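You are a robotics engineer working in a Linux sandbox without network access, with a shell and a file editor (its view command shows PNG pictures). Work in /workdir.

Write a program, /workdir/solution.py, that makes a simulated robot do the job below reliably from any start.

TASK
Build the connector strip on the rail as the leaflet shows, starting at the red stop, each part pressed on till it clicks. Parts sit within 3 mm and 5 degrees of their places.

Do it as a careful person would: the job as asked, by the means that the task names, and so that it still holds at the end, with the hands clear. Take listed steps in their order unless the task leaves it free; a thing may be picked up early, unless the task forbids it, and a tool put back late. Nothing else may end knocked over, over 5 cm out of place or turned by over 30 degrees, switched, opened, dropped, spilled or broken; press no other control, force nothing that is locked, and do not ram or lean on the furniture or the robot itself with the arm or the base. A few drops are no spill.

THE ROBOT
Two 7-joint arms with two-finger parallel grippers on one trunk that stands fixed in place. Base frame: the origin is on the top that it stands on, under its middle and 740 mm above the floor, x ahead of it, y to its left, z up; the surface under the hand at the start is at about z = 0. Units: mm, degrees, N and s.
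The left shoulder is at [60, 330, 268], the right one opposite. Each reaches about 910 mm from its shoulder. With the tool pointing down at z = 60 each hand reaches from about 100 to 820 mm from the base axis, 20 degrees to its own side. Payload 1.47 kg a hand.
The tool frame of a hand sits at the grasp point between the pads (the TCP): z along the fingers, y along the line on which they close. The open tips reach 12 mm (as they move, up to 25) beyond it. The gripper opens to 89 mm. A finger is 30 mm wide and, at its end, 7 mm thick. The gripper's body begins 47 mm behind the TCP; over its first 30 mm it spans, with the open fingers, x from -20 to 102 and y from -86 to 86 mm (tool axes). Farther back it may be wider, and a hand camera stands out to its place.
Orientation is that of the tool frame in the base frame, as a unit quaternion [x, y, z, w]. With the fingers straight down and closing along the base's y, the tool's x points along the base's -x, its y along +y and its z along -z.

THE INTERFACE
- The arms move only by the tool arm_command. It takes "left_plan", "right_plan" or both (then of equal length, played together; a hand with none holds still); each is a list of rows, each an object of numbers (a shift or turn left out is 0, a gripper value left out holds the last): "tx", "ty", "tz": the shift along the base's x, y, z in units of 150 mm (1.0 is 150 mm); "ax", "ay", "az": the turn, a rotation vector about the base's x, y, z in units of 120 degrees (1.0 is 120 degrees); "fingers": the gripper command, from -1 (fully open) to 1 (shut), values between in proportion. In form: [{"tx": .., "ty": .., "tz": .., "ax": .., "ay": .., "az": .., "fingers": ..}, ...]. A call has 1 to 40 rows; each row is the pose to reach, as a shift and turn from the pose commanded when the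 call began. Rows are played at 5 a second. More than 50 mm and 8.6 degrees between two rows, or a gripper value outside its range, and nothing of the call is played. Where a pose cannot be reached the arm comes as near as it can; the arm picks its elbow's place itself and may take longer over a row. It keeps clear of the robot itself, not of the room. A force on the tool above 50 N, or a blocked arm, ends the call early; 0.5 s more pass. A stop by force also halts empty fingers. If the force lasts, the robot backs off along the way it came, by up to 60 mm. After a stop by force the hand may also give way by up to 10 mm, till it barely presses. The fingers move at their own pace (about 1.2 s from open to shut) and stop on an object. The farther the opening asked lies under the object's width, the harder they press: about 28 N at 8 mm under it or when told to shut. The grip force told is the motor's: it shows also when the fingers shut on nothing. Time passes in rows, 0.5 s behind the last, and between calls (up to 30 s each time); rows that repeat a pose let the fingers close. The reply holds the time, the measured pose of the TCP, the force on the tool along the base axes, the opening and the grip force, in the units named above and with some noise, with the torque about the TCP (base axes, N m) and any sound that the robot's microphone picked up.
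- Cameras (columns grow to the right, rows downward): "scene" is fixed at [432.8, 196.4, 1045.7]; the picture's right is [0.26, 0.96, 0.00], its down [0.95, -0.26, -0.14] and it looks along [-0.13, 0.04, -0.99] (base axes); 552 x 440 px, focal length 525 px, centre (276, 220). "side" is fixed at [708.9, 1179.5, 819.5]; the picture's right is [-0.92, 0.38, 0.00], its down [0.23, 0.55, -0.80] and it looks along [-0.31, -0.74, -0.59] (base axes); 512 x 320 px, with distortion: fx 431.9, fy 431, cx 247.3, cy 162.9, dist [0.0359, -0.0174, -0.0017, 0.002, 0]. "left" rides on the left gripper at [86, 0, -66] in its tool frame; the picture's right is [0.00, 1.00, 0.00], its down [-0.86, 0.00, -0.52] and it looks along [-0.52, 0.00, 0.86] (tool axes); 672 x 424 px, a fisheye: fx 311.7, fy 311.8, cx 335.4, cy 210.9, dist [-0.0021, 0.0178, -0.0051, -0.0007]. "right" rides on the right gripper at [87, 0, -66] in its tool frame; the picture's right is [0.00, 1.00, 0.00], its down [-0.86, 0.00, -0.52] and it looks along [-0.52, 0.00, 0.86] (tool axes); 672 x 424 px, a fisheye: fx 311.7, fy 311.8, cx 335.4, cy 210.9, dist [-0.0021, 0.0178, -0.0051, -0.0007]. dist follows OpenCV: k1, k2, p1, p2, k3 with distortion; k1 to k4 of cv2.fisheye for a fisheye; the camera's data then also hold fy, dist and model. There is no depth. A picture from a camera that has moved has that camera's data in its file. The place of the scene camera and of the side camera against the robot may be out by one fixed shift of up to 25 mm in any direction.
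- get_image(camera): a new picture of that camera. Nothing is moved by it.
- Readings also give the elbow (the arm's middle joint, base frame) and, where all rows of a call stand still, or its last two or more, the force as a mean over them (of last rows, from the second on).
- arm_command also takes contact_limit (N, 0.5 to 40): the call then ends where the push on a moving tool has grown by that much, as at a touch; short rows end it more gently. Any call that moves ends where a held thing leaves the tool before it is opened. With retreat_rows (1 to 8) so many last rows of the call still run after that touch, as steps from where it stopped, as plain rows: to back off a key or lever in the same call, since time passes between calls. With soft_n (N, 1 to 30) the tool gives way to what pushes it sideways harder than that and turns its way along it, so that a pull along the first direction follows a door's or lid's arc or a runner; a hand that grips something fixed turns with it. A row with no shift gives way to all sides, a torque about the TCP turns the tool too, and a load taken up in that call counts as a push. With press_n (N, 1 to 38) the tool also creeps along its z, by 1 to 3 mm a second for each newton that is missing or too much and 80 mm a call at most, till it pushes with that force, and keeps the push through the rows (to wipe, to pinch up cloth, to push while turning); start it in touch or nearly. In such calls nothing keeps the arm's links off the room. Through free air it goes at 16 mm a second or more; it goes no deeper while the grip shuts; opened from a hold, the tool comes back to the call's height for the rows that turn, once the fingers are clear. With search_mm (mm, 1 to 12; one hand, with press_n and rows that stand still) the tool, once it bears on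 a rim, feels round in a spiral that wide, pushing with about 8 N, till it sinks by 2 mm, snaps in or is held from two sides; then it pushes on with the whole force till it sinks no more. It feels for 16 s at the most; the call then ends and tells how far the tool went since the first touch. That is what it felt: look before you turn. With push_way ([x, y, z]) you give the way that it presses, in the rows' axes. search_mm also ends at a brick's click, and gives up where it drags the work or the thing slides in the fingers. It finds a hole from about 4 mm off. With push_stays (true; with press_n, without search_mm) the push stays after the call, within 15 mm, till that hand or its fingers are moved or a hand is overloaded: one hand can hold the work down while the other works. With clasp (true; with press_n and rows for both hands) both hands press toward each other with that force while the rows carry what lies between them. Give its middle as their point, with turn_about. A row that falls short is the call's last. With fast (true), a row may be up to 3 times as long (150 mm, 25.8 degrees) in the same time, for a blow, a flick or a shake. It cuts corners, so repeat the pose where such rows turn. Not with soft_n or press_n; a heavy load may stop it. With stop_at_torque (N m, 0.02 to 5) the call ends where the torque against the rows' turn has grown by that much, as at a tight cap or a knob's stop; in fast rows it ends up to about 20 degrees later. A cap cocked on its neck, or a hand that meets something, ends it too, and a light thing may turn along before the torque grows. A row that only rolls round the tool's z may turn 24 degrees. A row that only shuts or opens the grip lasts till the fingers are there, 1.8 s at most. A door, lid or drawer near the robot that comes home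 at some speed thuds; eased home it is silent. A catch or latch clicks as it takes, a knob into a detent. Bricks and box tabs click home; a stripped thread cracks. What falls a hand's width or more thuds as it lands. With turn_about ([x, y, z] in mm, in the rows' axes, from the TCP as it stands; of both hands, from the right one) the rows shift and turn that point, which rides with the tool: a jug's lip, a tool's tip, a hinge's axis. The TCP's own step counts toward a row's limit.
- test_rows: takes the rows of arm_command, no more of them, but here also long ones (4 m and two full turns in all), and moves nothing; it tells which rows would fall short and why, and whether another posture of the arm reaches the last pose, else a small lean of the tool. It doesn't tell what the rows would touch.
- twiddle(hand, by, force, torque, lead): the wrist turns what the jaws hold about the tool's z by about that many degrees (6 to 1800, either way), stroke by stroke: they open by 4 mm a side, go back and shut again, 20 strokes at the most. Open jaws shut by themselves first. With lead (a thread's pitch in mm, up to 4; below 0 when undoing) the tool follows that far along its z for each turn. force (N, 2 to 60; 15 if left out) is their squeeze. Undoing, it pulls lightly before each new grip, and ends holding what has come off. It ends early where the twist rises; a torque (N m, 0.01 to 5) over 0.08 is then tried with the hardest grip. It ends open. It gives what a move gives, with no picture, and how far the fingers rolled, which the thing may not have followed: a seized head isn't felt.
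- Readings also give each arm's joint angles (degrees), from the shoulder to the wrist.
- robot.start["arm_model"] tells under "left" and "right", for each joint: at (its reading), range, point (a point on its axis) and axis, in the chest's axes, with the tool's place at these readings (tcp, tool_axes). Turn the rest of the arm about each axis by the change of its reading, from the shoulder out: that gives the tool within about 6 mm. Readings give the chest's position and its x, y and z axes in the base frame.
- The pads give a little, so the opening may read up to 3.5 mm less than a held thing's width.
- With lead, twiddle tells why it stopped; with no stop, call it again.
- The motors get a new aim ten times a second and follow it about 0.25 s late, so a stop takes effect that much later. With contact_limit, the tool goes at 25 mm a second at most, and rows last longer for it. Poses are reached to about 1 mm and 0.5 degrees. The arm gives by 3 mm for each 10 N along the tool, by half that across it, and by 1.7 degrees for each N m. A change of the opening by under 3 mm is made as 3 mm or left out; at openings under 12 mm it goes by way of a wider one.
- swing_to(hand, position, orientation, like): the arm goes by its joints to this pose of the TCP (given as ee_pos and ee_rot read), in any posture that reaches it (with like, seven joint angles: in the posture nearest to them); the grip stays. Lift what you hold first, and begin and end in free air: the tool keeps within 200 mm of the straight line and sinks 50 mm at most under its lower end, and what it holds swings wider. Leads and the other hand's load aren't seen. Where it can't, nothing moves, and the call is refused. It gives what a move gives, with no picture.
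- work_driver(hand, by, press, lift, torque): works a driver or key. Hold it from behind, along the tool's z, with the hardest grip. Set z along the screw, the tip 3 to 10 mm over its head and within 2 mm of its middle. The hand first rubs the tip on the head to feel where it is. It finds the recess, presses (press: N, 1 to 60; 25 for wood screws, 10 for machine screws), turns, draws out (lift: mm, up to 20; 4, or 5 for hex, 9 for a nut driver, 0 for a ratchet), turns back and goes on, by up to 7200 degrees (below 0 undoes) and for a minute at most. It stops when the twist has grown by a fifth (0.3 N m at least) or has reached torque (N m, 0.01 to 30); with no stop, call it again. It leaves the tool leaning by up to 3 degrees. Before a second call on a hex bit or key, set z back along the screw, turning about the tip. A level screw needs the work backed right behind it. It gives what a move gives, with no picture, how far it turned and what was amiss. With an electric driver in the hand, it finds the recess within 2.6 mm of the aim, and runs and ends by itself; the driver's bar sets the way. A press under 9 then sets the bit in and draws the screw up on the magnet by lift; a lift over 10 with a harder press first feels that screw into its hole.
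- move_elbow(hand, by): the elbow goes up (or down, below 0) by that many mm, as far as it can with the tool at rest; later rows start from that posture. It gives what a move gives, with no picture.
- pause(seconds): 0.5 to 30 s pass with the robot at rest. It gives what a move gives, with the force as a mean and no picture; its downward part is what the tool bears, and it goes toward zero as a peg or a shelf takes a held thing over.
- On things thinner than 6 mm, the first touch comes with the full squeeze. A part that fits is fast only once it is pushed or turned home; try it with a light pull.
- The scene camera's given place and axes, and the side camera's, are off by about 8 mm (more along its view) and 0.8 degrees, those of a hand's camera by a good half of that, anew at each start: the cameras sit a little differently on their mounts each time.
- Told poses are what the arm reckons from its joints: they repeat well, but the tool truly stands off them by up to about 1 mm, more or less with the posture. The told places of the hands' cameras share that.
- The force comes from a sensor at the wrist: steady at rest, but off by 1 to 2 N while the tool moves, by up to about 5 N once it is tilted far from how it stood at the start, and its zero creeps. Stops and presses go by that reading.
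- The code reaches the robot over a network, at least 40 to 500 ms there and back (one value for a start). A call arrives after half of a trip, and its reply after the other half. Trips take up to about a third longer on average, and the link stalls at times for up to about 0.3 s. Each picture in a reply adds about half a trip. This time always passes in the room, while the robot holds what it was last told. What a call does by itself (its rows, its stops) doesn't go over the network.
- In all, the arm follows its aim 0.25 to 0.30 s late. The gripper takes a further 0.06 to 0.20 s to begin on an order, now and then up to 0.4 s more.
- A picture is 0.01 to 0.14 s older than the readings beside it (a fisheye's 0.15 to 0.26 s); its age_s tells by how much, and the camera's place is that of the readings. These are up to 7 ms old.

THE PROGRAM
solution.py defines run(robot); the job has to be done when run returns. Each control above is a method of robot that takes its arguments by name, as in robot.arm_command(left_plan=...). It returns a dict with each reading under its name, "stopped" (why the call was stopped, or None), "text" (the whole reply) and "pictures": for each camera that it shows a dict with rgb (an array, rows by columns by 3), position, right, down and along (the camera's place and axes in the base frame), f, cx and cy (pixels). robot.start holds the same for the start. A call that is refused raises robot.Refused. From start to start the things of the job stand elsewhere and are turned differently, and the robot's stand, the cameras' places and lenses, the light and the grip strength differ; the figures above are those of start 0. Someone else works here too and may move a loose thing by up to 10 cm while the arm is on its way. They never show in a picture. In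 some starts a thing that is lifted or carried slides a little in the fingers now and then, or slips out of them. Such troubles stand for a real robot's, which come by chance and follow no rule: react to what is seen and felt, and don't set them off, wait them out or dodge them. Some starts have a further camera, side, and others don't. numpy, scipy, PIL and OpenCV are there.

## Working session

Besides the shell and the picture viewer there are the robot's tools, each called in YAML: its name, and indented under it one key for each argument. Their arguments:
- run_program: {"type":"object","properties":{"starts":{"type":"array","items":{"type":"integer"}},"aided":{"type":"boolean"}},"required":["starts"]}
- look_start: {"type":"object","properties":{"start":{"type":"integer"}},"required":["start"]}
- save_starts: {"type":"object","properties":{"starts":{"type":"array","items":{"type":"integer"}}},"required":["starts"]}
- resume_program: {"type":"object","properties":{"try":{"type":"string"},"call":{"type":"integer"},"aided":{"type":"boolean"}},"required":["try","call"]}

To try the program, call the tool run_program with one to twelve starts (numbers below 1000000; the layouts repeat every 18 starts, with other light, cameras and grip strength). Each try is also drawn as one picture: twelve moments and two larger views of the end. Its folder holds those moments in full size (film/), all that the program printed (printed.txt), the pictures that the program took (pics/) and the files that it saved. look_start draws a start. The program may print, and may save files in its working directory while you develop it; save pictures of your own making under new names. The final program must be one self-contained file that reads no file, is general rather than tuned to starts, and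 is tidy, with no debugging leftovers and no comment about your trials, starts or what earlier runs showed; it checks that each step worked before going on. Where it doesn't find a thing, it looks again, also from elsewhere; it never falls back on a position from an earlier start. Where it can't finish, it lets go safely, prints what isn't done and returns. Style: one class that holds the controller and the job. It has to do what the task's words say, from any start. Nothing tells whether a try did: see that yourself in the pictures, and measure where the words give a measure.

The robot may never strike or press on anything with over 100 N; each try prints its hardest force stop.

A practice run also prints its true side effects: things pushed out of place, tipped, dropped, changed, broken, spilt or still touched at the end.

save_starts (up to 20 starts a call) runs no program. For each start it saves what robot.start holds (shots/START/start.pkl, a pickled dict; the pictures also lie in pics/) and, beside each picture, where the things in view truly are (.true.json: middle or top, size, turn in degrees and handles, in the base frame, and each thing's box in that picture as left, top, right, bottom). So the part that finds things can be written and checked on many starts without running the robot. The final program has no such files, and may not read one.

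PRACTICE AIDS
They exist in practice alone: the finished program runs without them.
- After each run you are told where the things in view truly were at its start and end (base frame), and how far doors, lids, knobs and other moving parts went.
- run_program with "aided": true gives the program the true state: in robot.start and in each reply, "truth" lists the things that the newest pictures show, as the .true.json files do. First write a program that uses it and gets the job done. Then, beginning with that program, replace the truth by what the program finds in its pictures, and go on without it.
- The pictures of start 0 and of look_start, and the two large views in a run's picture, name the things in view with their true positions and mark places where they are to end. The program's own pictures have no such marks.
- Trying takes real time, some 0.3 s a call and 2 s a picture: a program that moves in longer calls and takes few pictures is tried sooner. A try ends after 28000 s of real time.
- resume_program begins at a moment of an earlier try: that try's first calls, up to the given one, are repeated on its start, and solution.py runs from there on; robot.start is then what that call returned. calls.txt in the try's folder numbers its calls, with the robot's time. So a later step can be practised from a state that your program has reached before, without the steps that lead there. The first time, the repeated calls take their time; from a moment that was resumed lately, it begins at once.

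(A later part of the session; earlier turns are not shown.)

```bash
cd /workdir && cat src/30_class.py
```

```text
class Setback(Exception):
    pass


class StripBuilder:
    """The controller of both arms and the job."""

    def __init__(self, robot):
        self.robot = robot
        self.now = robot.start
        chest = np.array(robot.start["chest position"], float)
        self.arms = {hand: make_arm(robot.start["arm_model"][hand], chest, side)
                     for hand, side in zip(HANDS, (-1, 1))}
        self.random = np.random.default_rng(0)
        self.mounts, self.rail_by_hand, self.parking = {}, {}, {}
        self.rail = self.leaflet = self.held = self.working = None
        self.holder = None  # in the rail's frame
        self.loose, self.good_places = [], []
        self.done = 0  # steps
        self.surveyed = self.clicked = False

    # Readings

    def pose(self, hand):
        pose = shift(np.array(self.now[hand + "_ee_pos"], float))
        pose[:3, :3] = Rotation.from_quat(self.now[hand + "_ee_rot"]).as_matrix()
        return pose

    def joints(self, hand):
        return np.radians(self.now[hand + "_joint angles"])

    def opening(self, hand):
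        return self.now[hand + "_opening"]

    def force(self, hand):
        return np.array(self.now[hand + "_wrist_force"], float)

    # The room

    def trunk(self):
        """The mast between the arms and the column under each shoulder."""
        things = [solids([(0, 0, 0, 0, 0, 30), (0, 0, 0, 0, 30, 90)], radius=(52, 38)),
                  solids([(-105, 70, -28, 28, 80, 128)], radius=6),
                  solids([(0, 0, 0, 0, 0, 900)], shift(0, 0, 115) @ turn("y", -14.6), 30)]
        for arm in self.arms.values():
            things.append(solids([(0, 0, 0, 0, 0, 150), (0, 0, 0, 0, -10, 8), (-75, 0, 0, 0, 20, 50)],
                                 shift(*arm.shoulder[:2]), (56, 65, 28)))
        return np.vstack(things)

    def furniture(self):
        """What stands round the bench top, and the leaflet; room for it while it is not found."""
        if self.rail is None:
            return NOTHING
        return np.vstack([solids(SURROUNDINGS, self.rail),
                          solids([(-360, 330, 170, 470, 0, 275)], self.rail) if self.leaflet is None
                          else solids([LEAFLET], self.leaflet @ turn("x", -LEAFLET_LEAN))])

    def jigs(self):
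        """The rail on its plate, with the stop, and the holder."""
        return np.vstack([solids([PLATE, RAIL, STOP], self.rail), NOTHING if self.holder is None
                          else solids([HOLDER, HOLDER_LUGS], self.rail @ self.holder)])

    def slot(self, kind):
        """The pose of a part that stands in its slot of the holder."""
        along, _, _, yaw = SHAPES[kind].slot
        return self.rail @ self.holder @ shift(along, 0, SLOT_FLOOR) @ turn("z", yaw)

    def seat(self, step):
        kind, along, height = STEPS[step]
        return self.rail @ shift(along, 0, height) @ turn("z", 0 if "bridge" in kind else -90)

    def strip(self, first=0, last=None):
        """The parts that are home, or those of some steps."""
        return np.vstack([NOTHING] + [solids(SHAPES[STEPS[step][0]].boxes[:2], self.seat(step))
                                      for step in range(first, self.done if last is None else last)])

    def others(self, part):
        """The loose parts but one."""
        return np.vstack([NOTHING] + [solids(SHAPES[other.kind].boxes, other.pose)
                                      for other in self.loose if other is not part])

    def arm_solids(self, hand, margin, joints=None):
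        joints = self.joints(hand) if joints is None else joints
        balls = self.arm_balls(hand, joints, self.opening(hand))[0]
        balls = balls[balls[:, 3] > 8]
        return solids(np.repeat(balls[:, :3], 2, axis=1), radius=balls[:, 3] + margin)

    def obstacles(self, hand, without=None, at_once=False):
        """Everything that this hand's arm has to keep off, now or once the other is parked."""
        top, other = 0 if self.surveyed else 66, HANDS[hand == "left"]
        things = [solids([(-3000, 3000, -3000, 3000, -500, top)]), self.furniture(), self.trunk(),
                  self.arm_solids(other, 15, None if at_once else self.parking[other][0])]
        if self.rail is not None:
            things += [self.jigs(), self.strip()]
        return np.vstack(things + [self.others(without)])

    def hand_balls(self, opening, held=None):
        balls = [BODY_BALLS, finger_balls(opening)]
        if held is not None:
            points = carry(held.pose, corners(SHAPES[held.kind].boxes).reshape(-1, 3))
            balls.append(np.column_stack([points, np.full(len(points), 2.0)]))
        return np.vstack(balls)

    def arm_balls(self, hand, joints, opening, held=None):
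        """For each row of joints: the balls of the arm, then those of the hand."""
        arm, tool = self.arms[hand], self.hand_balls(opening, held)
        links = link_poses(arm, joints)
        riders = links[:, ARM_BALLS[:, 0].astype(int) - 1]
        centres = np.concatenate([
            np.einsum("nkab,kb->nka", riders[..., :3, :3], arm.balls) + riders[..., :3, 3],
            carry(links[:, 6] @ arm.tool, tool[:, :3])], 1)
        radii = np.broadcast_to(np.r_[ARM_BALLS[:, 4], tool[:, 3]], centres.shape[:2])
        return np.concatenate([centres, radii[..., None]], 2)

    def hand_room(self, poses, opening, things):
        """The least gap between the hand and the things, at each tool pose."""
        balls = self.hand_balls(opening)
        return (distance(carry(poses, balls[:, :3]), things) - balls[:, 3]).min(-1)

    def arm_room(self, hand, joints, opening, things, held=None, links_only=False):
        """The least gap of the arm to the things and to itself, for each row of joints."""
        balls = self.arm_balls(hand, joints, opening, held)
        count, body = len(ARM_BALLS), len(BODY_BALLS)
        moving = balls[:, 3:count if links_only else None]
        gaps = distance(moving[..., :3], things) - moving[..., 3]
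        gaps[:, :count - 3] -= 6

        def between(first, second):
            apart = np.linalg.norm(first[:, :, None, :3] - second[:, None, :, :3], axis=-1)
            return (apart - first[:, :, None, 3] - second[:, None, :, 3]).min((1, 2))

        front = balls[:, 15:][:, balls[0, 15:, 3] > 8]
        return np.minimum.reduce([gaps.min(1), between(balls[:, :8], front),
                                  between(balls[:, 8:17], balls[:, count + 2:count + body]) + 10])

    # Planning

    def stations(self, hand, goals, away, opening, things, least=0.5):
        """The tool poses among the goals that this arm can come to in a straight line from
        the shift away: for each its index, its cost and the joints at the line's far end."""
        goals = np.array(goals).reshape(-1, 4, 4)
        away = np.broadcast_to(away, (len(goals), 3))
        index = np.arange(len(goals))
        for part in (0, 0.1, 0.25, 0.5, 1) if away.any() else (0,):
            poses = goals[index].copy()
            poses[:, :3, 3] += away[index] * part
            index = index[self.hand_room(poses, opening, things) > least]
        if not len(index):
            return []
        first, which = postures(self.arms[hand], goals[index], (0, -35, 35, -70, 70))
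        index, joints, room = index[which], first, np.full(len(first), 40.0)
        for part in (0, 0.5, 1) if away.any() else (0,):
            if not len(index):
                return []
            poses = goals[index].copy()
            poses[:, :3, 3] += away[index] * part
            joints, reached = solve_joints(self.arms[hand], poses, joints)
            room = np.minimum(room, self.arm_room(hand, joints, opening, things, links_only=True))
            keep = reached & within_limits(joints) & (room > 4)
            index, joints, first, room = index[keep], joints[keep], first[keep], room[keep]
        if not len(index):
            return []
        spare = np.minimum(np.minimum(first, joints) - JOINT_ROOM[:, 0],
                           JOINT_ROOM[:, 1] - np.maximum(first, joints)).min(1)
        sweep = np.abs(joints - first).max(1)
        costs = (0.5 * np.abs(first[:, 2]) + 0.4 * np.abs(first[:, 4]) + 3 * sweep
                 + 0.25 * np.abs(joints - self.joints(hand)).max(1) * (hand == self.working)
                 + 5 * np.maximum(0, 0.25 - spare) + (40 - room) / 20)
        found = {}
        for row in np.argsort(costs):
            if sweep[row] < 0.6 and index[row] not in found:
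                found[index[row]] = Record(hand=hand, index=index[row], cost=costs[row],
                                           joints=joints[row], pose=goals[index[row]],
                                           away=away[index[row]])
        return list(found.values())

    def route(self, hand, goal):
        """Rows of joints that lead to the goal in straight, free lines; None if there are none."""
        arm, start, things = self.arms[hand], self.joints(hand), self.obstacles(hand, at_once=True)

        def room(joints):
            return self.arm_room(hand, joints, self.opening(hand), things, self.held)

        ends = room(np.array([start, goal]))
        if ends[1] < 0:
            return None

        def free(first, last):
            steps = int(np.abs(last - first) @ JOINT_SWEEP) + 3
            path = np.linspace(first, last, steps)
            needed = np.minimum.reduce([ends[0] - 2 + 40 * np.abs(path - start).max(1),
                                        ends[1] - 2 + 40 * np.abs(path - goal).max(1),
                                        np.full(steps, 18.0)])
            order = np.argsort(np.arange(steps) * 0.618 % 1)
            return all((room(path[rows]) > needed[rows]).all()
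                       for rows in np.split(order, [10, 50]) if len(rows))

        if free(start, goal):
            return [goal]
        pair = np.array([start, goal])
        for rise in (50, 110, 200):
            lifted, reached = solve_joints(arm, shift(0, 0, rise) @ tool_poses(arm, pair), pair)
            lifted = np.where((reached & within_limits(lifted))[:, None], lifted, pair)
            for path in ([lifted.mean(0)], [lifted[0]], [lifted[1]], list(lifted)):
                if all(free(a, b) for a, b in zip([start] + path, path + [goal])):
                    return path + [goal]
        path = self.explore(start, goal, free, lambda rows: rows[
            (room(rows) > 22) & (tool_poses(arm, rows)[:, 2, 3] < 650)])
        legs = []
        while path is not None and len(path) > 1:
            path = path[next(at for at in range(len(path) - 1, 0, -1)
                             if at == 1 or free(path[0], path[at])):]
            legs.append(path[0])
        return legs or None

    def explore(self, start, goal, free, clear):
        """Grows a tree of free lines from each end till the two meet; the way along them."""
        trees = [[[start]], [[goal]]]
        for attempt in range(400):
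            own, other = trees if attempt % 2 else trees[::-1]
            aim = self.random.uniform(*JOINT_ROOM.T)
            branch = min(own, key=lambda branch: np.abs(branch[-1] - aim) @ JOINT_SWEEP)
            steps = branch[-1] + (aim - branch[-1]) * self.random.uniform(0, 0.6, (12, 7))
            step = next((row for row in clear(steps)[:3] if free(branch[-1], row)), None)
            if step is not None:
                own.append(branch + [step])
                for meeting in sorted(other, key=lambda branch: np.abs(branch[-1] - step) @ JOINT_SWEEP)[:2]:
                    if free(step, meeting[-1]):
                        way = own[-1] + meeting[::-1]
                        return way if attempt % 2 else way[::-1]
        return None

    # Motion

    def act(self, control, **arguments):
        """Calls a control that moves the robot; true if it ran to its end."""
        self.now = getattr(self.robot, control)(**arguments)
        self.clicked |= any(line.startswith("heard") and ("snap" in line or "click" in line)
                            for line in self.now["text"].splitlines())
        if self.held is not None and self.opening(self.working) < self.held.width - 5:
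            self.held = None
            raise Setback("the part slipped out of the fingers")
        return not self.now["stopped"] and "out of reach" not in self.now["text"]

    def drive(self, hand, by, twist=np.zeros(3), step=25.0, opening=None, rest=0, **options):
        """Shifts and turns the tool's aim in a straight line."""
        count = int(np.clip(np.ceil(max(np.linalg.norm(by) / step, np.linalg.norm(twist) / 6)),
                            1, 40 - rest))
        rows = []
        for part in np.minimum(1, np.arange(1, count + rest + 1) / count):
            values = np.r_[by / 150, twist / 120] * part
            rows.append(dict(zip(("tx", "ty", "tz", "ax", "ay", "az"), values.tolist())))
            if opening is not None:
                rows[-1]["fingers"] = float(np.clip(1 - 2 * opening / FULL_OPENING, -1, 1))
        return self.act("arm_command", **{hand + "_plan": rows}, **options)

    def move(self, hand, goal, step=25.0, **options):
        """Takes the tool in a straight line to a pose."""
        return self.drive(hand, *difference(self.pose(hand), goal), step, **options)

    def settle(self, hand, goal, within=0.35):
        """Corrects the tool's pose till it reads right."""
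        for gain in (1, 0.8, 0.7, 0.6):
            by, twist = difference(self.pose(hand), goal)
            if np.linalg.norm(by * (1, 1, 0.4)) < within and np.linalg.norm(twist) < 1.5 * within:
                break
            self.drive(hand, gain * by, gain * twist, 10, rest=1)

    def set_fingers(self, hand, opening):
        self.drive(hand, np.zeros(3), opening=opening, rest=1)

    def swing(self, hand, goal):
        """Goes by the joints, in pieces short enough for the tool to stay near its line."""
        arm, start = self.arms[hand], self.joints(hand)
        for pieces in range(1, 7):
            path = tool_poses(arm, np.linspace(start, goal, 8 * pieces + 1))[:, :3, 3]
            legs = [path[at:at + 9] for at in range(0, 8 * pieces, 8)]
            if all(np.linalg.norm(leg - np.linspace(leg[0], leg[-1], 9), axis=1).max() < 110
                   and leg[:, 2].min() > leg[[0, -1], 2].min() - 30 for leg in legs):
                break
        for joints in np.linspace(start, goal, pieces + 1)[1:]:
            pose = tool_poses(arm, joints)[0]
            if not self.act("swing_to", hand=hand, position=pose[:3, 3].tolist(),
                            orientation=Rotation.from_matrix(pose[:3, :3]).as_quat().tolist(),
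                            like=np.degrees(joints).tolist()):
                raise Setback("the arm was stopped on its way")

    def travel(self, hand, goal):
        """Takes the arm to a row of joints round everything; false if it finds no way."""
        path = self.route(hand, goal)
        try:
            for joints in path or []:
                self.swing(hand, joints)
        except self.robot.Refused:
            return False
        return path is not None

    def choose_parking(self):
        """Ranks the postures in which each arm is least in the way of the other."""
        rows = np.radians([(heading, lean, 0, bend, 0, 180 - bend - lean, 0)
                           for heading in range(-150, 151, 15)
                           for lean, bend in ((-50, 131), (-30, 112), (-10, 100), (10, 85))])
        things = np.vstack([self.furniture(), self.trunk()])
        for hand, other in zip(HANDS, HANDS[::-1]):
            room = self.arm_room(hand, rows, FULL_OPENING, things)
            balls = self.arm_balls(hand, rows, FULL_OPENING)[:, 3:len(ARM_BALLS) + 1, :3]
            spots = [self.arms[other].shoulder, *carry(self.rail, [(0, 80, 250), (0, 0, 450)])]
            apart = sum(np.linalg.norm(balls - spot, axis=2).min(1) for spot in spots)
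            x, y, _ = carry(np.linalg.inv(self.rail), balls[:, -1]).T
            trespass = (y > BENCH[2] - 100) * np.maximum(0, np.abs(x) - BENCH[1] + 40)
            costs = 10 * np.maximum(0, 66 - room) + 3 * trespass - apart
            self.parking[hand] = rows[np.argsort(costs)[:12]]

    def park(self, hand):
        """Takes the arm out of the way; a posture that there is no way to is struck off."""
        while np.abs(self.parking[hand][0] - self.joints(hand))[:6].max() > 0.15:
            if self.travel(hand, np.r_[self.parking[hand][0, :6], np.clip(self.joints(hand)[6], -2, 2)]):
                return
            if len(self.parking[hand]) == 1:
                raise Setback(f"the {hand} arm cannot get out of the way")
            self.parking[hand] = self.parking[hand][1:]

    def use(self, hand):
        """Makes this hand the working one; the other gets out of its way."""
        if self.working != hand:
            self.park(HANDS[hand == "left"])
            self.working = hand
        if hand not in self.mounts:
            self.calibrate(hand)
        self.rail = self.rail_by_hand[hand]
```

```bash
cd /workdir && cat src/35_look.py src/40_grasp.py
```

```text
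    # Looking

    def picture(self, camera, picture=None):
        """A new view, or one of a given picture, in which the robot and the leaflet are hidden."""
        picture = picture or self.robot.get_image(camera=camera)["pictures"][camera]
        view = make_view(picture, self.mounts.get(camera, np.eye(4)))
        things = [self.trunk()] + [self.arm_solids(hand, 4) for hand in HANDS if hand != camera]
        if camera in HANDS:
            opening, tool = self.opening(camera), self.pose(camera)
            half, tip = opening / 2, tip_reach(opening)
            finger = np.array([(-16.5, 16.5, half - 1, half + 10, tip - 22, tip + 1.5),
                               (-17, 17, half - 1, half + 22, tip - 50, tip - 18),
                               (-22, 22, 0, half + 45, -110, tip - 48)])
            things += [solids(finger, tool), solids(finger, tool @ turn("z", 180)),
                       solids([(-45, 45, -65, 65, -140, -50)], tool)]
            things.append(self.arm_solids(camera, 4)[:12])
        if self.leaflet is not None:
            things.append(self.furniture()[-1:])
        view.screens = np.vstack(things)
        hide(view, view.screens)
        return view

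    def viewpoints(self, hand, target, ranges, slants):
        """Stations from which this hand's camera has a spot in the clear part of its picture."""
        lens = frame((0, 1, 0), (-0.518, 0, 0.855), (86, 0, -66)) @ turn("x", 10)
        goals = [shift(target) @ turn("z", heading) @ turn("x", 180 - slant) @ turn("z", roll)
                 @ shift(0, 0, -reach) @ np.linalg.inv(lens)
                 for reach in ranges for slant in slants
                 for heading in range(0, 360, 60 if slant else 360) for roll in range(0, 360, 45)]
        things = self.obstacles(hand)
        screens = np.vstack([self.trunk(), self.furniture()])
        found = self.stations(hand, goals, np.zeros(3), self.opening(hand), things, 22)
        for station in found:
            station.eye = (station.pose @ lens)[:3, 3]
        return [station for station in found
                if not blocked(station.eye, target + UP * 10, screens, 12)]

    def visit(self, stations):
        """Goes to the cheapest of the stations that there is a way to, and returns it."""
        for station in sorted(stations, key=lambda station: station.cost)[:6]:
            if self.travel(station.hand, station.joints):
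                return station
        return None

    def sight(self, hand):
        """A view through the hand's camera once it has come to rest."""
        self.act("pause", seconds=0.5)
        return self.picture(hand)

    def look_at(self, hand, target, ranges, slants=(0, 25)):
        """A view of a spot through this hand's camera; None if the arm cannot get there."""
        return self.visit(self.viewpoints(hand, target, ranges, slants)) and self.sight(hand)

    def views_around(self, hand, target, ranges, slants):
        """Views of a spot, each as unlike the ones before as is convenient."""
        stations, visited = self.viewpoints(hand, target, ranges, slants), []
        costs = [station.cost for station in stations]
        while True:
            for station, cost in zip(stations, costs):
                novelty = min([np.linalg.norm(station.eye - other.eye) / 50 + np.linalg.norm(
                    difference(station.pose, other.pose)[1]) / 30 for other in visited], default=0)
                station.cost = 0.6 * cost - novelty + 0.3 * np.abs(station.joints - self.joints(hand)).max()
            visited.append(self.visit(stations))
            if visited[-1] is None:
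                return
            yield self.sight(hand)

    def first_views(self):
        """Views from the start, then from both hands raised and turned this way and that."""
        pictures = self.robot.start["pictures"]
        views = {camera: self.picture(camera, picture) for camera, picture in pictures.items()}
        for hand in HANDS:
            rise = shift(0, 0, max(0, 370 - self.pose(hand)[2, 3]))
            self.move(hand, rise @ self.pose(hand), 45, opening=FULL_OPENING)
        yield from sorted(views.items())
        for hand in HANDS:
            home = self.pose(hand)
            away = -np.sign(self.joints(hand)[6]) * self.arms[hand].axes[6, 2]
            for roll in (0, 70, 140):
                self.move(hand, home @ turn("z", roll * away) @ turn("y", 35), 45, rest=2)
                yield hand, self.picture(hand)
            self.move(hand, home @ turn("z", 140 * away), 45)
            yield "scene", self.picture("scene")

    def find_rail(self):
        """Finds the rail and the leaflet roughly."""
        looks, hand_views = looks_of_fixtures(), []
        for camera, view in self.first_views():
            hand_views += [view] * (camera in HANDS)
            if self.rail is None:
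                rail, mark = locate([view], looks["rail"], shift(350), (400, 600, 180), self.random)
                self.rail = rail if mark > 0.66 else None
            if self.rail is not None and len(hand_views) > 1:
                leaflet, mark = locate(hand_views, looks["leaflet"], self.rail @ shift(0, 260),
                                       (300, 160, 40), self.random)
                if mark > 0.7:
                    self.leaflet = leaflet
                    return self.choose_parking()
        raise Setback("the rail or the leaflet was not found")

    def find_holder(self, hand):
        """Finds the holder from above, then its slots from close by."""
        for spot in ((150, 60, 0), (-150, 60, 0), (0, -100, 0)):
            view = self.look_at(hand, carry(self.rail, spot), (340,))
            if view is None:
                continue
            hide(view, self.jigs(), ("pale", "black"), 3)
            holder, mark = locate([view], looks_of_fixtures()["holder"], self.rail @ shift(spot),
                                  (300, 250, 90), self.random)
            if mark < 0.6:
                continue
            for slants in ((0,), (20,), (35,)):
                close = self.look_at(hand, holder[:3, 3], (200,), slants)
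                pose = close and find_slots(close, holder)
                if pose is not None:
                    self.holder = np.linalg.inv(self.rail) @ pose
                    return [view, close]
        raise Setback("the holder was not found")

    def calibrate(self, hand):
        """Finds how this hand's camera sits on its mount, and the rail's exact place as this
        arm reckons it, from the plate's four screws seen from several sides."""
        view = self.look_at(hand, self.rail[:3, 3], (330,))
        if view is None:
            raise Setback(f"the {hand} hand cannot look at the rail")
        if not self.rail_by_hand:
            self.rail, _ = locate([view], looks_of_fixtures()["rail"], self.rail, (60, 60, 10), self.random)
        views = [view]
        for view in itertools.islice(self.views_around(hand, self.rail[:3, 3], (190, 240), (0, 18, 36)), 10):
            views.append(view)
            if len(views) >= 5:
                mount, rail, count, miss = adjust_mount(views, self.rail, self.random)
                if count >= 18 and miss < 0.8:
                    self.mounts[hand], self.rail_by_hand[hand] = mount, rail
                    return
        raise Setback(f"the {hand} hand's camera could not be checked on the rail's screws")

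    def wanted(self):
        """The kinds of the parts that are not home yet and whose place is not known."""
        kinds = [step[0] for step in STEPS[self.done:]]
        for part in self.loose + [self.held] * (self.held is not None):
            if part.kind in kinds:
                kinds.remove(part.kind)
        return kinds

    def mask_surroundings(self, view):
        """Hides what could be taken for a loose part: fixtures, the strip, what is off the bench."""
        left, right, front, back = BENCH
        hide(view, self.jigs(), ("pale", "black"), 2)
        hide(view, np.vstack([solids([STOP], self.rail), self.strip()]), margin=2)
        hide(view, solids([(-9e4, left + 25, -9e4, 9e4, -9, 1), (right - 25, 9e4, -9e4, 9e4, -9, 1),
                           (-9e4, 9e4, -9e4, front + 15, -9, 1), (-9e4, 9e4, back - 25, 9e4, -9, 1)],
                          self.rail))
        if self.held is not None:
            hide(view, solids(SHAPES[self.held.kind].boxes, self.pose(self.working) @ self.held.pose),
                 margin=5)

    def agreement(self, view, kind, pose):
        """How much of a part at this pose would show, and how much of that has its colours."""
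        pixels = project(view, carry(pose, corners(SHAPES[kind].boxes).reshape(-1, 3)))
        if not in_picture(view, pixels).all():
            return 0.0, 0.0
        labels = view.labels[silhouette(view, kind, pose)]
        shown = labels[labels != HIDDEN]
        return len(shown) / max(len(labels), 1), np.isin(shown, own_colours(kind)).sum() / max(len(shown), 1)

    def notice(self, view):
        """Brings the list of loose parts up to date with what this view shows."""
        self.mask_surroundings(view)
        eye, explained = view.pose[:3, 3], np.zeros(view.labels.shape, np.uint8)
        for part in list(self.loose):
            shown, agrees = self.agreement(view, part.kind, part.pose)
            reach = np.linalg.norm(middle_of(part) - eye)
            behind = blocked(eye, middle_of(part), self.others(part), 8)
            if shown > 0.6 and agrees < 0.55 and reach < 520 and not behind:
                self.forget(part)
            elif shown < 0.85 or agrees > 0.7 and reach > 0.6 * part.reach:
                explained |= silhouette(view, part.kind, part.pose)
        explained = cv2.dilate(explained, np.ones((5, 5), np.uint8)) > 0
        kinds = {step[0] for step in STEPS[self.done:]}
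        for colour in sorted({SHAPES[kind].colour for kind in kinds}):
            same = sorted(kind for kind in kinds if SHAPES[kind].colour == colour)
            own = (view.labels == COLOURS.index(colour)) & ~explained
            own = cv2.morphologyEx(own.astype(np.uint8), cv2.MORPH_OPEN, np.ones((3, 3), np.uint8))
            count, blobs, sizes, centres = cv2.connectedComponentsWithStats(own)
            for number in range(1, count):
                spot = on_level(view, centres[number], 10)
                reach = np.linalg.norm(spot - eye)
                area = sizes[number, cv2.CC_STAT_AREA] * (reach / view.focal[0]) ** 2
                if not 170 < area < 6000 or reach > 560 or eye[2] < 0.5 * reach:
                    continue
                blob = blobs == number
                blob |= (cv2.dilate(blob.astype(np.uint8), np.ones((3, 3), np.uint8),
                                    iterations=int(13 * view.focal[0] / reach)) > 0
                         ) & np.isin(view.labels, own_colours(same[0])[1:]) & ~explained
                part = match_blob(view, blob, same)
                if part and part.mark > 0.68 and self.agreement(view, part.kind, part.pose)[0] > 0.6:
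                    part.reach, part.inspected = reach, False
                    self.record(part)

    def record(self, part):
        """Adds a part to the list, in place of what was thought to lie there."""
        self.loose = [other for other in self.loose
                      if np.linalg.norm(middle_of(other) - middle_of(part))
                      > (24 if SHAPES[other.kind].colour == SHAPES[part.kind].colour else 10)] + [part]
        same = [other for other in self.loose if other.kind == part.kind]
        if len(same) > [step[0] for step in STEPS[self.done:]].count(part.kind):
            self.forget(max(same, key=lambda other: other.reach / 1000 - other.mark
                            - 0.15 * (other is part)))

    def forget(self, part):
        self.loose = [other for other in self.loose if other is not part]

    def survey(self, near):
        """Looks over the bench, from a spot outward, till every part is accounted for."""
        cells = carry(self.rail, patch(-500, 500, -260, 400, 0, 55))
        cells = cells[distance(cells + UP * 10, np.vstack([self.furniture(), self.trunk()])) > 12]
        for ranges, slants in (((340,), (0, 22)), ((230,), (20, 40))):
            unseen = np.ones(len(cells), bool)
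            while self.wanted() and unseen.any():
                costs = np.linalg.norm(cells - near, axis=1) + 1e6 * ~unseen
                cell = costs.argmin()
                crowd = unseen & (np.linalg.norm(cells - cells[cell], axis=1) < 170)
                target, view = cells[crowd].mean(0) if crowd.sum() > 3 else cells[cell], None
                for hand in sorted(HANDS, key=lambda hand: hand != self.working):
                    if view is None and self.viewpoints(hand, target, ranges, slants):
                        self.use(hand)
                        view = self.look_at(hand, target, ranges, slants)
                unseen &= np.linalg.norm(cells - cells[cell], axis=1) > 60
                if view is not None:
                    self.notice(view)
                    around = cells[:, None] + rim(0, 0, 0, 0, 8, 30, 1)
                    clear = in_picture(view, project(view, around)).all(1)
                    clear &= ~blocked(view.pose[:3, 3], around, view.screens).any(1)
                    unseen &= ~(clear & (np.linalg.norm(cells - view.pose[:3, 3], axis=1) < 1.35 * ranges[0]))
        self.surveyed = True

    def screened(self, view, part):
        """The view, told what else may stand in front of a part."""
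        view.screens = np.vstack([view.screens, self.jigs(), self.strip(), self.others(part)])
        return view

    def may_lean(self, part):
        """Whether a part is so near something else that it may rest on it."""
        things = np.vstack([self.jigs(), self.strip(), self.trunk(), self.furniture(), self.others(part)])
        return not part.inspected and distance(carry(part.pose, EDGES[part.kind][0]), things).min() < 3

    def inspect(self, part):
        """Measures a part from several sides, in whatever way it leans."""
        part.inspected, sight = True, (middle_of(part), (165, 210), (0, 20, 40))
        for hand in sorted(HANDS, key=lambda hand: hand != self.working):
            if len(self.viewpoints(hand, *sight)) > 5:
                self.use(hand)
                views = [self.screened(view, part)
                         for view in itertools.islice(self.views_around(hand, *sight), 3)]
                middle, axes = middle_of(part), ((1, 0, 0), (0, 1, 0))
                guesses = [part.pose] + [shift(middle + 3 * UP) @ turn(axis, lean) @ shift(-middle) @ part.pose
                                         for axis in axes for lean in (-15, 15)]
                pose, support = max((fit(views, part.kind, guess, (5, 5, 5, 15, 15, 10)) for guess in guesses),
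                                    key=lambda result: result[1])
                if support > 0.45:
                    part.pose = pose
                return

    # Choosing grips and places

    def holds(self, hand, poses, grips, without, spare=0.0, slanting=False):
        """Stations for every grip on a part at every pose, each marked with both. The hand
        comes from straight above or, slanting, along its fingers."""
        things, found = self.obstacles(hand, without), []
        for width in {grip.width for grip in grips} if poses else ():
            pairs = [(pose, grip) for pose in poses for grip in grips if grip.width == width]
            goals = np.array([shift(UP * spare) @ pose @ grip.tool for pose, grip in pairs])
            away = (0.3 * UP - 0.75 * goals[:, :3, 2] if slanting else UP) * HOVER
            for station in self.stations(hand, goals, away, width + GAPE, things):
                station.place, station.grip = pairs[station.index]
                station.spare = spare
                station.cost += station.grip.cost + 0.5 * slanting
                found.append(station)
        return found

    def picks(self, part, grips):
        """All the ways in which a hand can take a part where it is."""
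        found = []
        for hand, slanting in itertools.product(HANDS, (False, True)):
            left = [grip for grip in grips if not any(p.hand == hand and p.grip is grip for p in found)]
            found += self.holds(hand, [part.pose, part.pose @ turn("z", 180)], left, None, 0.0, slanting)
        return found

    def free_places(self, part, rest, near, count):
        """Poses for a part that rests in a given way at clear spots of the bench: those that
        have served before, then new ones, mostly near a given spot."""
        known = [place for way, place in self.good_places if way == round(rest[2, 2])][-8:]
        spots = near + self.random.normal(0, 190, (count * 15, 3))
        places = known + [shift(x, y) @ turn("z", self.random.uniform(0, 360)) for x, y, _ in spots]
        spots = np.array(places)[:, :3, 3]
        left, right, front, back = BENCH
        local = carry(np.linalg.inv(self.rail), spots)[:, :2]
        clear = ((local > (left + 130, front + 100)) & (local < (right - 130, back))).all(1)
        things = self.obstacles(self.working, part)[1:]
        clear &= np.minimum(distance(spots + UP * 5, things), distance(spots + UP * 90, things)) > 58
        return [Record(level=place, pose=place @ rest) for place, free in zip(places, clear) if free][:count]

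    def remember(self, target):
        """Notes the places on a target's way to the seat, to be tried first next time."""
        while target.then is not None:
            if target.level is not None and all(target.level is not place for _, place in self.good_places):
                self.good_places.append((round(target.pose[2, 2]), target.level))
            target = target.then

    def hand_cost(self, hand, before):
        return 1.5 * (hand != before) + 1.5 * (hand not in self.mounts)

    def transfers(self, part, picks, targets, spare):
        """For each pick the best put with its hand and grip at one of the targets, cheapest
        first. A target is a pose with the cost of the rest of the way and the hand for it."""
        found = []
        for hand in HANDS:
            own = sorted((pick for pick in picks if pick.hand == hand), key=lambda pick: pick.cost)
            grips = list({id(pick.grip): pick.grip for pick in own}.values())[:12]
            puts = self.holds(hand, [target.pose for target in targets], grips, part, spare)
            for put in puts:
                put.target = next(target for target in targets if target.pose is put.place)
                put.cost += put.target.cost + self.hand_cost(put.target.hand or hand, hand)
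            for pick in own:
                options = [Record(pick=pick, put=put, cost=pick.cost + put.cost
                                  + 0.5 * np.abs(pick.joints - put.joints).max()
                                  + np.linalg.norm(pick.pose[:3, 3] - put.pose[:3, 3]) / 350)
                           for put in puts if put.grip is pick.grip]
                found += sorted(options, key=lambda option: option.cost)[:1]
        return sorted(found, key=lambda option: option.cost)

    def plan(self, part, step):
        """The ways to bring a part nearer to its seat, best first: straight there if it stands,
        else stood up on the bench or in the holder, else laid where that can be done."""
        kind, twin = part.kind, turn("z", 180)
        upright, handling = seating_grips(kind), handling_grips(kind)
        standing = [grip for grip in handling if grip.stands]
        seat = self.seat(step)
        near = (2 * seat[:3, 3] + part.pose[:3, 3]) / 3
        picks = self.picks(part, upright + handling)

        def from_here(targets, spare, grips):
            usable = [pick for pick in picks if any(pick.grip is grip for grip in grips)]
            options = self.transfers(part, usable, targets, spare)
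            return sorted(options, key=lambda option: option.cost
                          + self.hand_cost(option.pick.hand, self.working))

        def by_way_of(places, grips, targets, spare):
            """Those of the places from which a target can be reached, as targets themselves."""
            poses = [place.pose for place in places]
            onward = [pick for hand in HANDS for pick in self.holds(hand, poses, grips, part)]
            useful = []
            for option in self.transfers(part, onward, targets, spare):
                place = next(place for place in places if place.pose is option.pick.place)
                if not hasattr(place, "then"):
                    place.cost, place.hand, place.then = option.cost, option.pick.hand, option.put.target
                    useful.append(place)
            return useful[:20]

        home = [Record(pose=seat, cost=0.0, hand=None, then=None)]
        options = from_here(home, 0.0, upright) if step == self.done else []
        spare = SHORT_OF_SLOT if SHAPES[kind].slot else 0.0
        for count in (25, 70, 200) if picks else ():
            if options:
                break
            places = ([Record(level=None, pose=self.slot(kind))] if spare
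                      else self.free_places(part, np.eye(4), near, count))
            stands = by_way_of(places, upright, home, 0.0)
            stands += [Record(**{**vars(stand), "pose": stand.pose @ twin}) for stand in stands]
            options = from_here(stands, spare, handling + upright)
            if not options and stands:
                places = self.free_places(part, resting_poses(kind)[0], near, 2 * count)
                options = from_here(by_way_of(places, standing, stands, spare), 0.0, handling)
        return options
```

```bash
cd /workdir && cat src/50_handle.py; cat dev/dbg.py dev/lg.py dev/fm.py dev/mk.py dev/sim.py; cat solution.py
```

```text
    # Handling

    def measure_loose(self, hand, part):
        """Measures a loose part from where the hand is."""
        view = self.screened(self.sight(hand), part)
        pose, support = fit([view], part.kind, part.pose, (5, 5, 0, 0, 0, 8))
        if support < 0.5:
            self.forget(part)
            self.notice(view)
            raise Setback("the part is not where it was")
        part.pose = pose

    def measure_held(self, hand):
        """Measures how the part lies between the fingers."""
        view, tool = self.sight(hand), self.pose(hand)
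        pose, support = fit([view], self.held.kind, tool @ self.held.pose,
                            (3, 0.3, 3, 0.5, 6, 0.5), tool, 4)
        if support > 0.4:
            self.held.pose = np.linalg.inv(tool) @ pose

    def pick(self, part, station):
        """Takes up a loose part with the station's grip; false if there is no way to it."""
        hand, grip = station.hand, station.grip
        self.use(hand)
        self.set_fingers(hand, grip.width + GAPE)
        if not self.travel(hand, station.joints):
            return False
        part.pose = station.place
        self.measure_loose(hand, part)
        self.move(hand, shift(0.5 * station.away) @ part.pose @ grip.tool)
        self.measure_loose(hand, part)
        goal = part.pose @ grip.tool
        self.settle(hand, shift(0.5 * station.away) @ goal, 0.7)
        if not self.move(hand, goal, 5, rest=1, contact_limit=6):
            raise Setback("the fingers touched something on their way down")
        self.settle(hand, goal, 0.6)
        self.set_fingers(hand, 0)
        self.forget(part)
        if not -4.5 < self.opening(hand) - grip.width < 2:
            self.set_fingers(hand, max(grip.width, self.opening(hand)) + GAPE)
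            raise Setback("the fingers missed the part")
        self.held = Record(kind=part.kind, width=grip.width, pose=np.linalg.inv(self.pose(hand)) @ part.pose)
        self.drive(hand, station.away, step=12)
        self.measure_held(hand)
        return True

    def let_go(self, hand):
        """Opens the fingers and lifts them clear."""
        width, self.held = self.held.width, None
        self.set_fingers(hand, width + GAPE)
        self.drive(hand, UP * HOVER, step=15)

    def tips(self, hand):
        """The pose of the held part."""
        return self.pose(hand) @ self.held.pose

    def holding_at(self, place):
        """The tool pose that has the held part at a pose."""
        return place @ np.linalg.inv(self.held.pose)

    def put(self, station):
        """Sets the held part down on the bench or lets it drop into the holder."""
        hand, place = station.hand, station.place
        self.measure_held(hand)
        if station.spare:
            self.enter_slot(hand, place, station.spare)
        else:
            self.move(hand, shift(UP * 25) @ self.holding_at(place), 20)
            if not self.move(hand, shift(UP * 4) @ self.holding_at(place), 5, rest=1, contact_limit=6):
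                raise Setback("the part touched something on its way down")
            free = self.force(hand)[2]
            for by in (3.5, 1.2, 1.2, 1.2, 1.2):
                self.drive(hand, -UP * by, step=2, rest=1)
                if self.force(hand)[2] > free + 1:
                    break
        self.loose.append(Record(kind=self.held.kind, pose=place, mark=1.0, reach=150.0, inspected=True))
        self.let_go(hand)

    def enter_slot(self, hand, place, spare):
        """Lowers the held part's pins into their slots, feeling round for them if need be."""
        self.move(hand, shift(UP * 24) @ self.holding_at(place), 15)
        self.measure_held(hand)
        rings = [(0, 0)] + [(radius, angle) for radius, count in ((1.2, 6), (2.3, 10))
                            for angle in np.linspace(0, 360, count, endpoint=False)]
        for radius, angle in rings:
            aim = self.holding_at(place @ turn("z", angle) @ shift(radius) @ turn("z", -angle))
            self.settle(hand, shift(UP * 14.5) @ aim, 0.3)
            free = self.force(hand)[2]
            for _ in range(3):
                height = self.tips(hand)[2, 3] - place[2, 3]
                self.drive(hand, -UP * min(height - spare, 4.5 if height > 13 else 2.5), step=1.5, rest=1)
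                if self.force(hand)[2] > free + 4:
                    break
            if self.tips(hand)[2, 3] < place[2, 3] + 8.5:
                return
            self.drive(hand, UP * 5, step=3)
        raise Setback("the pins did not find their slots")

    def enter_rail(self, hand, place):
        """Lowers the held part beside its neighbour till its feet straddle the rail, and
        slides it up to the neighbour."""
        along, across = self.rail[:3, 0], self.rail[:3, 1]
        self.settle(hand, shift(UP * 65 + along * 3.5) @ self.holding_at(place), 0.8)
        if not self.drive(hand, UP * -51, step=5, contact_limit=7):
            raise Setback("the part touched something on its way down")
        aside, free = 0.0, self.force(hand)
        for _ in range(6):
            self.settle(hand, shift(UP * 12 + along * 3 + across * aside) @ self.holding_at(place), 0.3)
            self.drive(hand, UP * -7.5, step=1.5, rest=2)
            if self.tips(hand)[2, 3] < place[2, 3] + 6.3:
                break
            force, torque = self.force(hand) - free, np.array(self.now[hand + "_torque"]) * 1000
            lever = self.pose(hand)[2, 3] - self.tips(hand)[2, 3]
            aside += 1.1 * np.sign(torque @ along - lever * (force @ across))
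            self.drive(hand, UP * 7.5, step=3)
        else:
            raise Setback("the feet did not go over the rail")
        for by in (1.8, 1, 1, 1, 1, 1):
            self.drive(hand, -along * by, step=1, rest=1)
            if (self.force(hand) - free) @ along > 1.2:
                break

    def press(self, hand):
        """Presses down by steps till a click is heard, and eases off; true if there was one."""
        for _ in range(10):
            load = self.force(hand)[2]
            if self.clicked or load > HARDEST_PRESS - 3:
                break
            self.drive(hand, -UP * min(3.0, (HARDEST_PRESS - load) / STIFFNESS), step=1, rest=2)
        self.drive(hand, UP * max(0.0, self.force(hand)[2] - 2) / STIFFNESS, step=4, rest=2)
        return self.clicked

    def fasten(self, station):
        """Presses the held part home and lets go of it."""
        hand, place = station.hand, self.seat(self.done)
        place = max((place, place @ turn("z", 180)), key=lambda pose: pose[:3, 0] @ station.place[:3, 0])
        self.measure_held(hand)
        self.clicked = False
        if place[2, 3] > RAIL[5]:
            self.enter_slot(hand, place, 5)
        else:
            self.enter_rail(hand, place)
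        if not self.press(hand):
            raise Setback("the part did not click")
        self.done += 1
        self.let_go(hand)

    # The job

    def carry_out(self, part, options):
        """Does the best of the planned transfers that the arm has a way to."""
        for option in options[:5]:
            if self.pick(part, option.pick):
                put = option.put
                self.remember(put.target)
                if not self.travel(put.hand, put.joints):
                    raise Setback("no way to the part's next place")
                return self.put(put) if put.target.then else self.fasten(put)
        raise Setback("no way to the part")

    def step_of(self, kind):
        """The last step that takes a part of this kind."""
        return max(step for step, (other, _, _) in enumerate(STEPS) if other == kind)

    def clear_tight_spots(self):
        """Moves the parts that the growing strip would shut in."""
        for part in list(self.loose):
            if self.may_lean(part):
                self.inspect(part)
            step = self.step_of(part.kind)
            strip = self.strip(0, step)
            picks = self.picks(part, seating_grips(part.kind) + handling_grips(part.kind))
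            free = [pick for pick in picks if self.hand_room(
                np.array([shift(pick.away * share) @ pick.pose for share in (0, 0.25, 0.5, 1)]),
                pick.grip.width + GAPE, strip).min() > 4]
            if picks and not free:
                self.carry_out(part, self.plan(part, step))

    def advance(self):
        """Brings a part of the next step's kind one transfer nearer to its seat."""
        kind, seat = STEPS[self.done][0], self.seat(self.done)
        parts = sorted((part for part in self.loose if part.kind == kind), key=lambda part: (
            part.reach > 150, np.linalg.norm(middle_of(part) - seat[:3, 3])))
        if not parts:
            raise Setback(f"no {kind} was found")
        for part in parts:
            if self.may_lean(part):
                self.inspect(part)
            options = self.plan(part, self.done)
            if options:
                return self.carry_out(part, options)
        raise Setback(f"the {kind} cannot be reached")

    def prepare(self):
        """Finds the fixtures and the parts."""
        self.find_rail()
        hand = max(HANDS, key=lambda hand: len(self.viewpoints(hand, carry(self.rail, (80, 40, 0)), (240,), (0, 25))))
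        self.use(hand)
        views = self.find_holder(hand)
        kind = "partition plate"
        self.loose.append(Record(kind=kind, pose=self.slot(kind), mark=1.0, reach=100.0, inspected=True))
        for view in views:
            self.notice(view)
        self.survey(self.rail[:3, 3])
"""development wrapper: logs calls, prints a trace, and draws what was found"""
import sys,time,pickle; sys.path[:0]=['/workdir','/workdir/dev']
import main; from main import *
from rec import Rec
np.set_printoptions(precision=2,suppress=True,linewidth=190)
def P(T):
    return '%s rv%s'%(np.round(T[:3,3],1),np.round(Rotation.from_matrix(T[:3,:3]).as_rotvec(degrees=True),1))
def extra(r):
    return [l for l in r['text'].split('\n') if not l.startswith(('left_','right_','chest','time_s','left joints','right joints'))]
class Dbg(StripBuilder):
    def __init__(s,robot): super().__init__(Rec(robot)); s.t0=time.time(); s.base=0
    def say(s,*a): print('[%d t%.0f r%.0f]'%(s.robot._n-1+s.base,s.now['time_s'],time.time()-s.t0),*a)
    def act(s,control,**kw):
        try: return super().act(control,**kw)
        finally:
            e=[l[:110] for l in extra(s.now) if 'changed by as much' not in l]
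            if e: s.say(control,e)
    def picture(s,camera,picture=None):
        if picture is None:
            r=s.robot.get_image(camera=camera); picture=r['pictures'][camera]; TRUTH[:]=r.get('truth') or []
        return super().picture(camera,picture)
    def st(s,h,tag=''):
        Ri=np.linalg.inv(s.rail); p=Ri@s.pose(h)@(s.held.pose if s.held else np.eye(4))
        s.say(tag,'at',p[:3,3].round(1),'F',(Ri[:3,:3]@s.force(h)).round(1),'T',(Ri[:3,:3]@np.array(s.now[h+'_torque'])).round(2))
    def drive(s,h,*a,**k):
        r=super().drive(h,*a,**k); f=sys._getframe(1).f_code.co_name
        if f in s.TRACE: s.st(h,'   '+f)
        return r
    TRACE=('press','enter_rail','enter_slot')
    def carry_out(s,part,options):
        s.dump()
        if options:
            o=options[0]; t=o.put.target; tl=lambda G:np.degrees(np.arccos(np.clip(-G[2,2],-1,1)))
            s.say('STEP',s.done,part.kind,'seat' if t.then is None else 'stand' if t.then.then is None else 'lay',o.pick.hand,'%.0f>%.0f'%(tl(o.pick.pose),tl(o.put.pose)),middle_of(part).round(),o.put.place[:3,3].round())
        return super().carry_out(part,options)
    def inspect(s,part):
        super().inspect(part); s.say('inspected',part.kind,middle_of(part).round(1),'n',part.pose[:3,1].round(2))
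    def calibrate(s,h):
        super().calibrate(h); s.say('calibrated',h,P(s.mounts[h]),'rail',P(s.rail_by_hand[h]))
    def show(s):
        for p in s.loose: s.say('  ',p.kind,middle_of(p).round(1),'u',p.pose[:3,2].round(2),'mark %.2f reach %.0f'%(p.mark,p.reach))
    def dump(s,name=None,**more):
        name='state_%03d'%(s.robot._n-1+s.base); pass
        pickle.dump({**{k:v for k,v in s.__dict__.items() if k not in('robot','now','base','t0')},**more},open(name+'.pkl','wb'))
_adj=main.adjust_mount
def adj(*a):
    r=_adj(*a); print('   adjust',P(r[0]),r[2],'%.2f'%r[3]); return r
main.adjust_mount=adj
_loc=main.locate
def loc(v,g,a,sp,r):
    o=_loc(v,g,a,sp,r)
    if sp[0]>25: print('   locate',sp,P(o[0]),'%.2f'%o[1])
    return o
main.locate=loc
_fit=main.fit
FITLOG=[]; VERB=0; TRUTH=[]
def fit_(views,kind,pose,freedom,axes=np.eye(4),reach=6.0):
    o=_fit(views,kind,pose,freedom,axes,reach)
    if sys._getframe(1).f_code.co_name not in('match_blob',):
        v=views[0]; im=cv2.resize(np.clip(v.rgb,0,255).astype(np.uint8)[:,:,::-1],None,fx=3,fy=3,interpolation=cv2.INTER_CUBIC)
        for T,c in((pose,(0,255,255)),(o[0],(255,0,255))):
            px=project(v,carry(T,outline(v,kind,T)[0]))
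            for p in px: cv2.circle(im,tuple(np.rint(p*3+1).astype(int).tolist()),1,c,-1)
        c=(project(v,carry(o[0],(0,0,SHAPES[kind].height/2)))*3).astype(int); r=300
        im=cv2.copyMakeBorder(im,r,r,r,r,0); c=np.clip(c,0,np.array(im.shape[1::-1])-2*r)
        n=len(FITLOG); FITLOG.append(0); cv2.imwrite('fit%03d.jpg'%n,im[c[1]:c[1]+2*r,c[0]:c[0]+2*r])
        d=np.linalg.inv(pose)@o[0]; mid=np.array([0,0,SHAPES[kind].height/2])
        err=''
        if TRUTH:
            m=carry(o[0],mid); t=min(TRUTH,key=lambda t:np.linalg.norm(np.array(t['centre'])-m)); err='err %s was %s'%((o[0][:3,:3].T@(m-t['centre'])).round(1),(o[0][:3,:3].T@(carry(pose,mid)-t['centre'])).round(1))
        if sys._getframe(1).f_code.co_name[0]!='<' and (o[1]<0.7 or np.linalg.norm(carry(d,mid)-mid)>1.5 or VERB or err): print('   fit%03d'%n,err,sys._getframe(1).f_code.co_name,kind,'d',(carry(d,mid)-mid).round(1),'rv',Rotation.from_matrix(d[:3,:3]).as_rotvec(degrees=True).round(1),'sup %.2f'%o[1])
    return o
main.fit=fit_
def restore(b,f,call):
    d=pickle.load(open(f,'rb')); d.pop('t0',0); b.__dict__.update(d); b.base=call+1
import sys; sys.path[:0]=['/workdir/dev']
from rec import load
import numpy as np,glob
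run=glob.glob('/workdir/runs/%03d_*'%int(sys.argv[1]) if '_' not in sys.argv[1] else '/workdir/runs/'+sys.argv[1])[0]
L=load(run); base=0
calls=open(run+'/calls.txt').read().split('\n'); tot=len([c for c in calls if c[:1].isdigit()]); base=tot-(len(L)-1)
a,b=int(sys.argv[2]),int(sys.argv[3]); h=sys.argv[4]
for n,name,kw,r,t in L:
    k=n-1+base
    if not a<=k<=b: continue
    if isinstance(r,str): print(k,name,'REFUSED',r[:200]); continue
    if name=='get_image': print(k,name); continue
    rows=kw.get(h+'_plan'); d=''
    if rows: q=rows[-1]; d='%d rows %s %s'%(len(rows),np.round([q['tx']*150,q['ty']*150,q['tz']*150],1),{k:v for k,v in kw.items() if 'plan' not in k})
    e=[l[:90] for l in r['text'].split('\n') if not l.startswith(('left_','right_','chest','time_s'))]
    print(k,name[:5],d,r[h+'_ee_pos'],r[h+'_wrist_force'],r[h+'_opening'],e or '')
import sys; sys.path[:0]=['/workdir/dev']
from mont import mont
import glob
run=glob.glob('/workdir/runs/%03d_*'%int(sys.argv[1]) if '_' not in sys.argv[1] else '/workdir/runs/'+sys.argv[1])[0]
F=[run+'/fit%03d.jpg'%int(i) for i in sys.argv[2:]]
mont(F,'/workdir/tmp/a.png',min(4,len(F)),0.6)
import glob
def build():
    open('/workdir/main.py','w').write(''.join(open(f).read() for f in sorted(glob.glob('/workdir/src/*.py'))))
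if __name__=='__main__': build()
"""offline scenes from the saved truth"""
import sys,pickle; sys.path[:0]=['/workdir','/workdir/dev','/workdir/tmp']
from main import *
from tr import truth
np.set_printoptions(precision=2,suppress=True,linewidth=170)
class Fake:
    Refused=type('Refused',(Exception,),{})
    def __init__(s,i): s.start=pickle.load(open(f'/workdir/shots/{i}/start.pkl','rb'))
def fixtures(b,T):
    p=[t for t in T if t['name']=='partition plate'][0]; yaw=(p['yaw']+180)%-180
    P=shift(*p['centre'][:2])@turn('z',yaw)
    b.rail=P@shift(-115.7,-95.5); b.holder=shift(201.5,95.5)
    l=[t for t in T if t['name']=='leaflet'][0]
    b.leaflet=shift(*l['centre'][:2])@turn('z',l['yaw'])@shift(0,-96)
import json
def loadpic(f):
    f=f[:-4] if f.endswith('.png') else f
    d=json.load(open(f+'.json')); d['rgb']=cv2.imread(f+'.png')[:,:,::-1].copy(); return d
def tri(obs):
    A=np.zeros((3,3));b=np.zeros(3)
    for v,uv in obs:
        d=rays(v,uv); M=np.eye(3)-np.outer(d,d); A+=M; b+=M@v.pose[:3,3]
    return np.linalg.solve(A,b)
def ortho(v,T,w,h,res):
    a=(np.arange(int(w/res))+.5)*res-w/2; b=-((np.arange(int(h/res))+.5)*res-h/2)
    G=np.stack([*np.meshgrid(a,b),np.zeros((len(b),len(a)))],-1)
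    uv=project(v,carry(T,G)).astype(np.float32)
    return np.clip(cv2.remap(v.rgb,uv[...,0],uv[...,1],cv2.INTER_CUBIC),0,255).astype(np.uint8)[:,:,::-1].copy()

KIND=lambda t: t['name'] if t['name']!='plug-in bridge' else ('red bridge' if max(t['size'])>35 else 'blue bridge')
def scene(i,flip=0,rng=np.random.default_rng(1)):
    """builder with the true layout (head direction guessed), arms parked"""
    b=StripBuilder(Fake(i)); T=truth(i); fixtures(b,T); b.surveyed=True; b.now=dict(b.now)
    def trav(h,q):
        p=b.route(h,q)
        if p is None: return False
        b.legs=getattr(b,'legs',0)+len(p)
        b.now[h+'_joint angles']=np.degrees(q); P=tool_poses(b.arms[h],q)[0]; b.now[h+'_ee_pos']=P[:3,3]; b.now[h+'_ee_rot']=Rotation.from_matrix(P[:3,:3]).as_quat(); return True
    b.travel=trav; b.mounts={h:np.eye(4) for h in HANDS}; b.rail_by_hand={h:b.rail for h in HANDS}
    for t in T:
        if t['name']=='leaflet': continue
        k=KIND(t); f=SHAPES[k]
        if k=='partition plate': pose=b.slot(k)
        elif t['centre'][2]>20: pose=shift(*t['centre'][:2])@turn('z',t['yaw'])
        else: pose=shift(*t['centre'][:2])@turn('z',t['yaw']+90+(-90 if 'bridge' in k else 180 if k=='marker tag' else 0)+flip*rng.uniform(0,360))@resting_poses(k)[0]
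        b.loose.append(Record(kind=k,pose=pose,mark=1,reach=300))
    for h in HANDS:
        q,_=solve_joints(b.arms[h],shift(0,0,370-b.pose(h)[2,3])@b.pose(h),b.joints(h)); b.now[h+'_joint angles']=np.degrees(q[0])
    b.choose_parking(); b.use('left')
    return b
import sys; sys.path.insert(0,'/workdir/dev')
from dbg import *
def run(robot):
    b=Dbg(robot); restore(b,'/workdir/runs/015_start0/state_046.pkl',46); h='left'
    b.set_fingers(h,30)
    for tilt,roll in ((90,0),(80,0),(70,0),(90,45),(90,-45),(90,90),(90,-90),(75,45),(75,-45)):
        G=[shift(x,y,130)@turn('z',yaw)@turn('y',180-tilt)@turn('z',180+roll)@turn('z',r) for x,y in((450,680),(520,660),(400,700)) for yaw in range(0,360,30) for r in (0,)]
        G=[g if (g@turn('z',-roll))[2,0]>0 else g@turn('z',180) for g in G]
        S=b.stations(h,[shift(0,0,-60+12*(abs(roll)>50))@g for g in G],UP*45,30,b.obstacles(h))
        if not b.visit(S): b.say('none',tilt,roll,len(S)); continue
        for k in range(40):
            f0=b.force(h)[2]; z=b.pose(h)[2,3]
            ok=b.drive(h,-UP*(30 if k==0 else 2.5),step=4,rest=1,**({'contact_limit':4} if k==0 else {}))
            if b.force(h)[2]>f0+1.5 or b.pose(h)[2,3]<12 or 'leant' in b.now['text']: break
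        T=b.pose(h); b.say(tilt,roll,'z %.1f'%T[2,3],'up in tool',T[2,:3].round(3),'F',T[:3,:3].T@b.force(h),'Tq',T[:3,:3].T@np.array(b.now[h+'_torque']))
        b.drive(h,UP*80)
```

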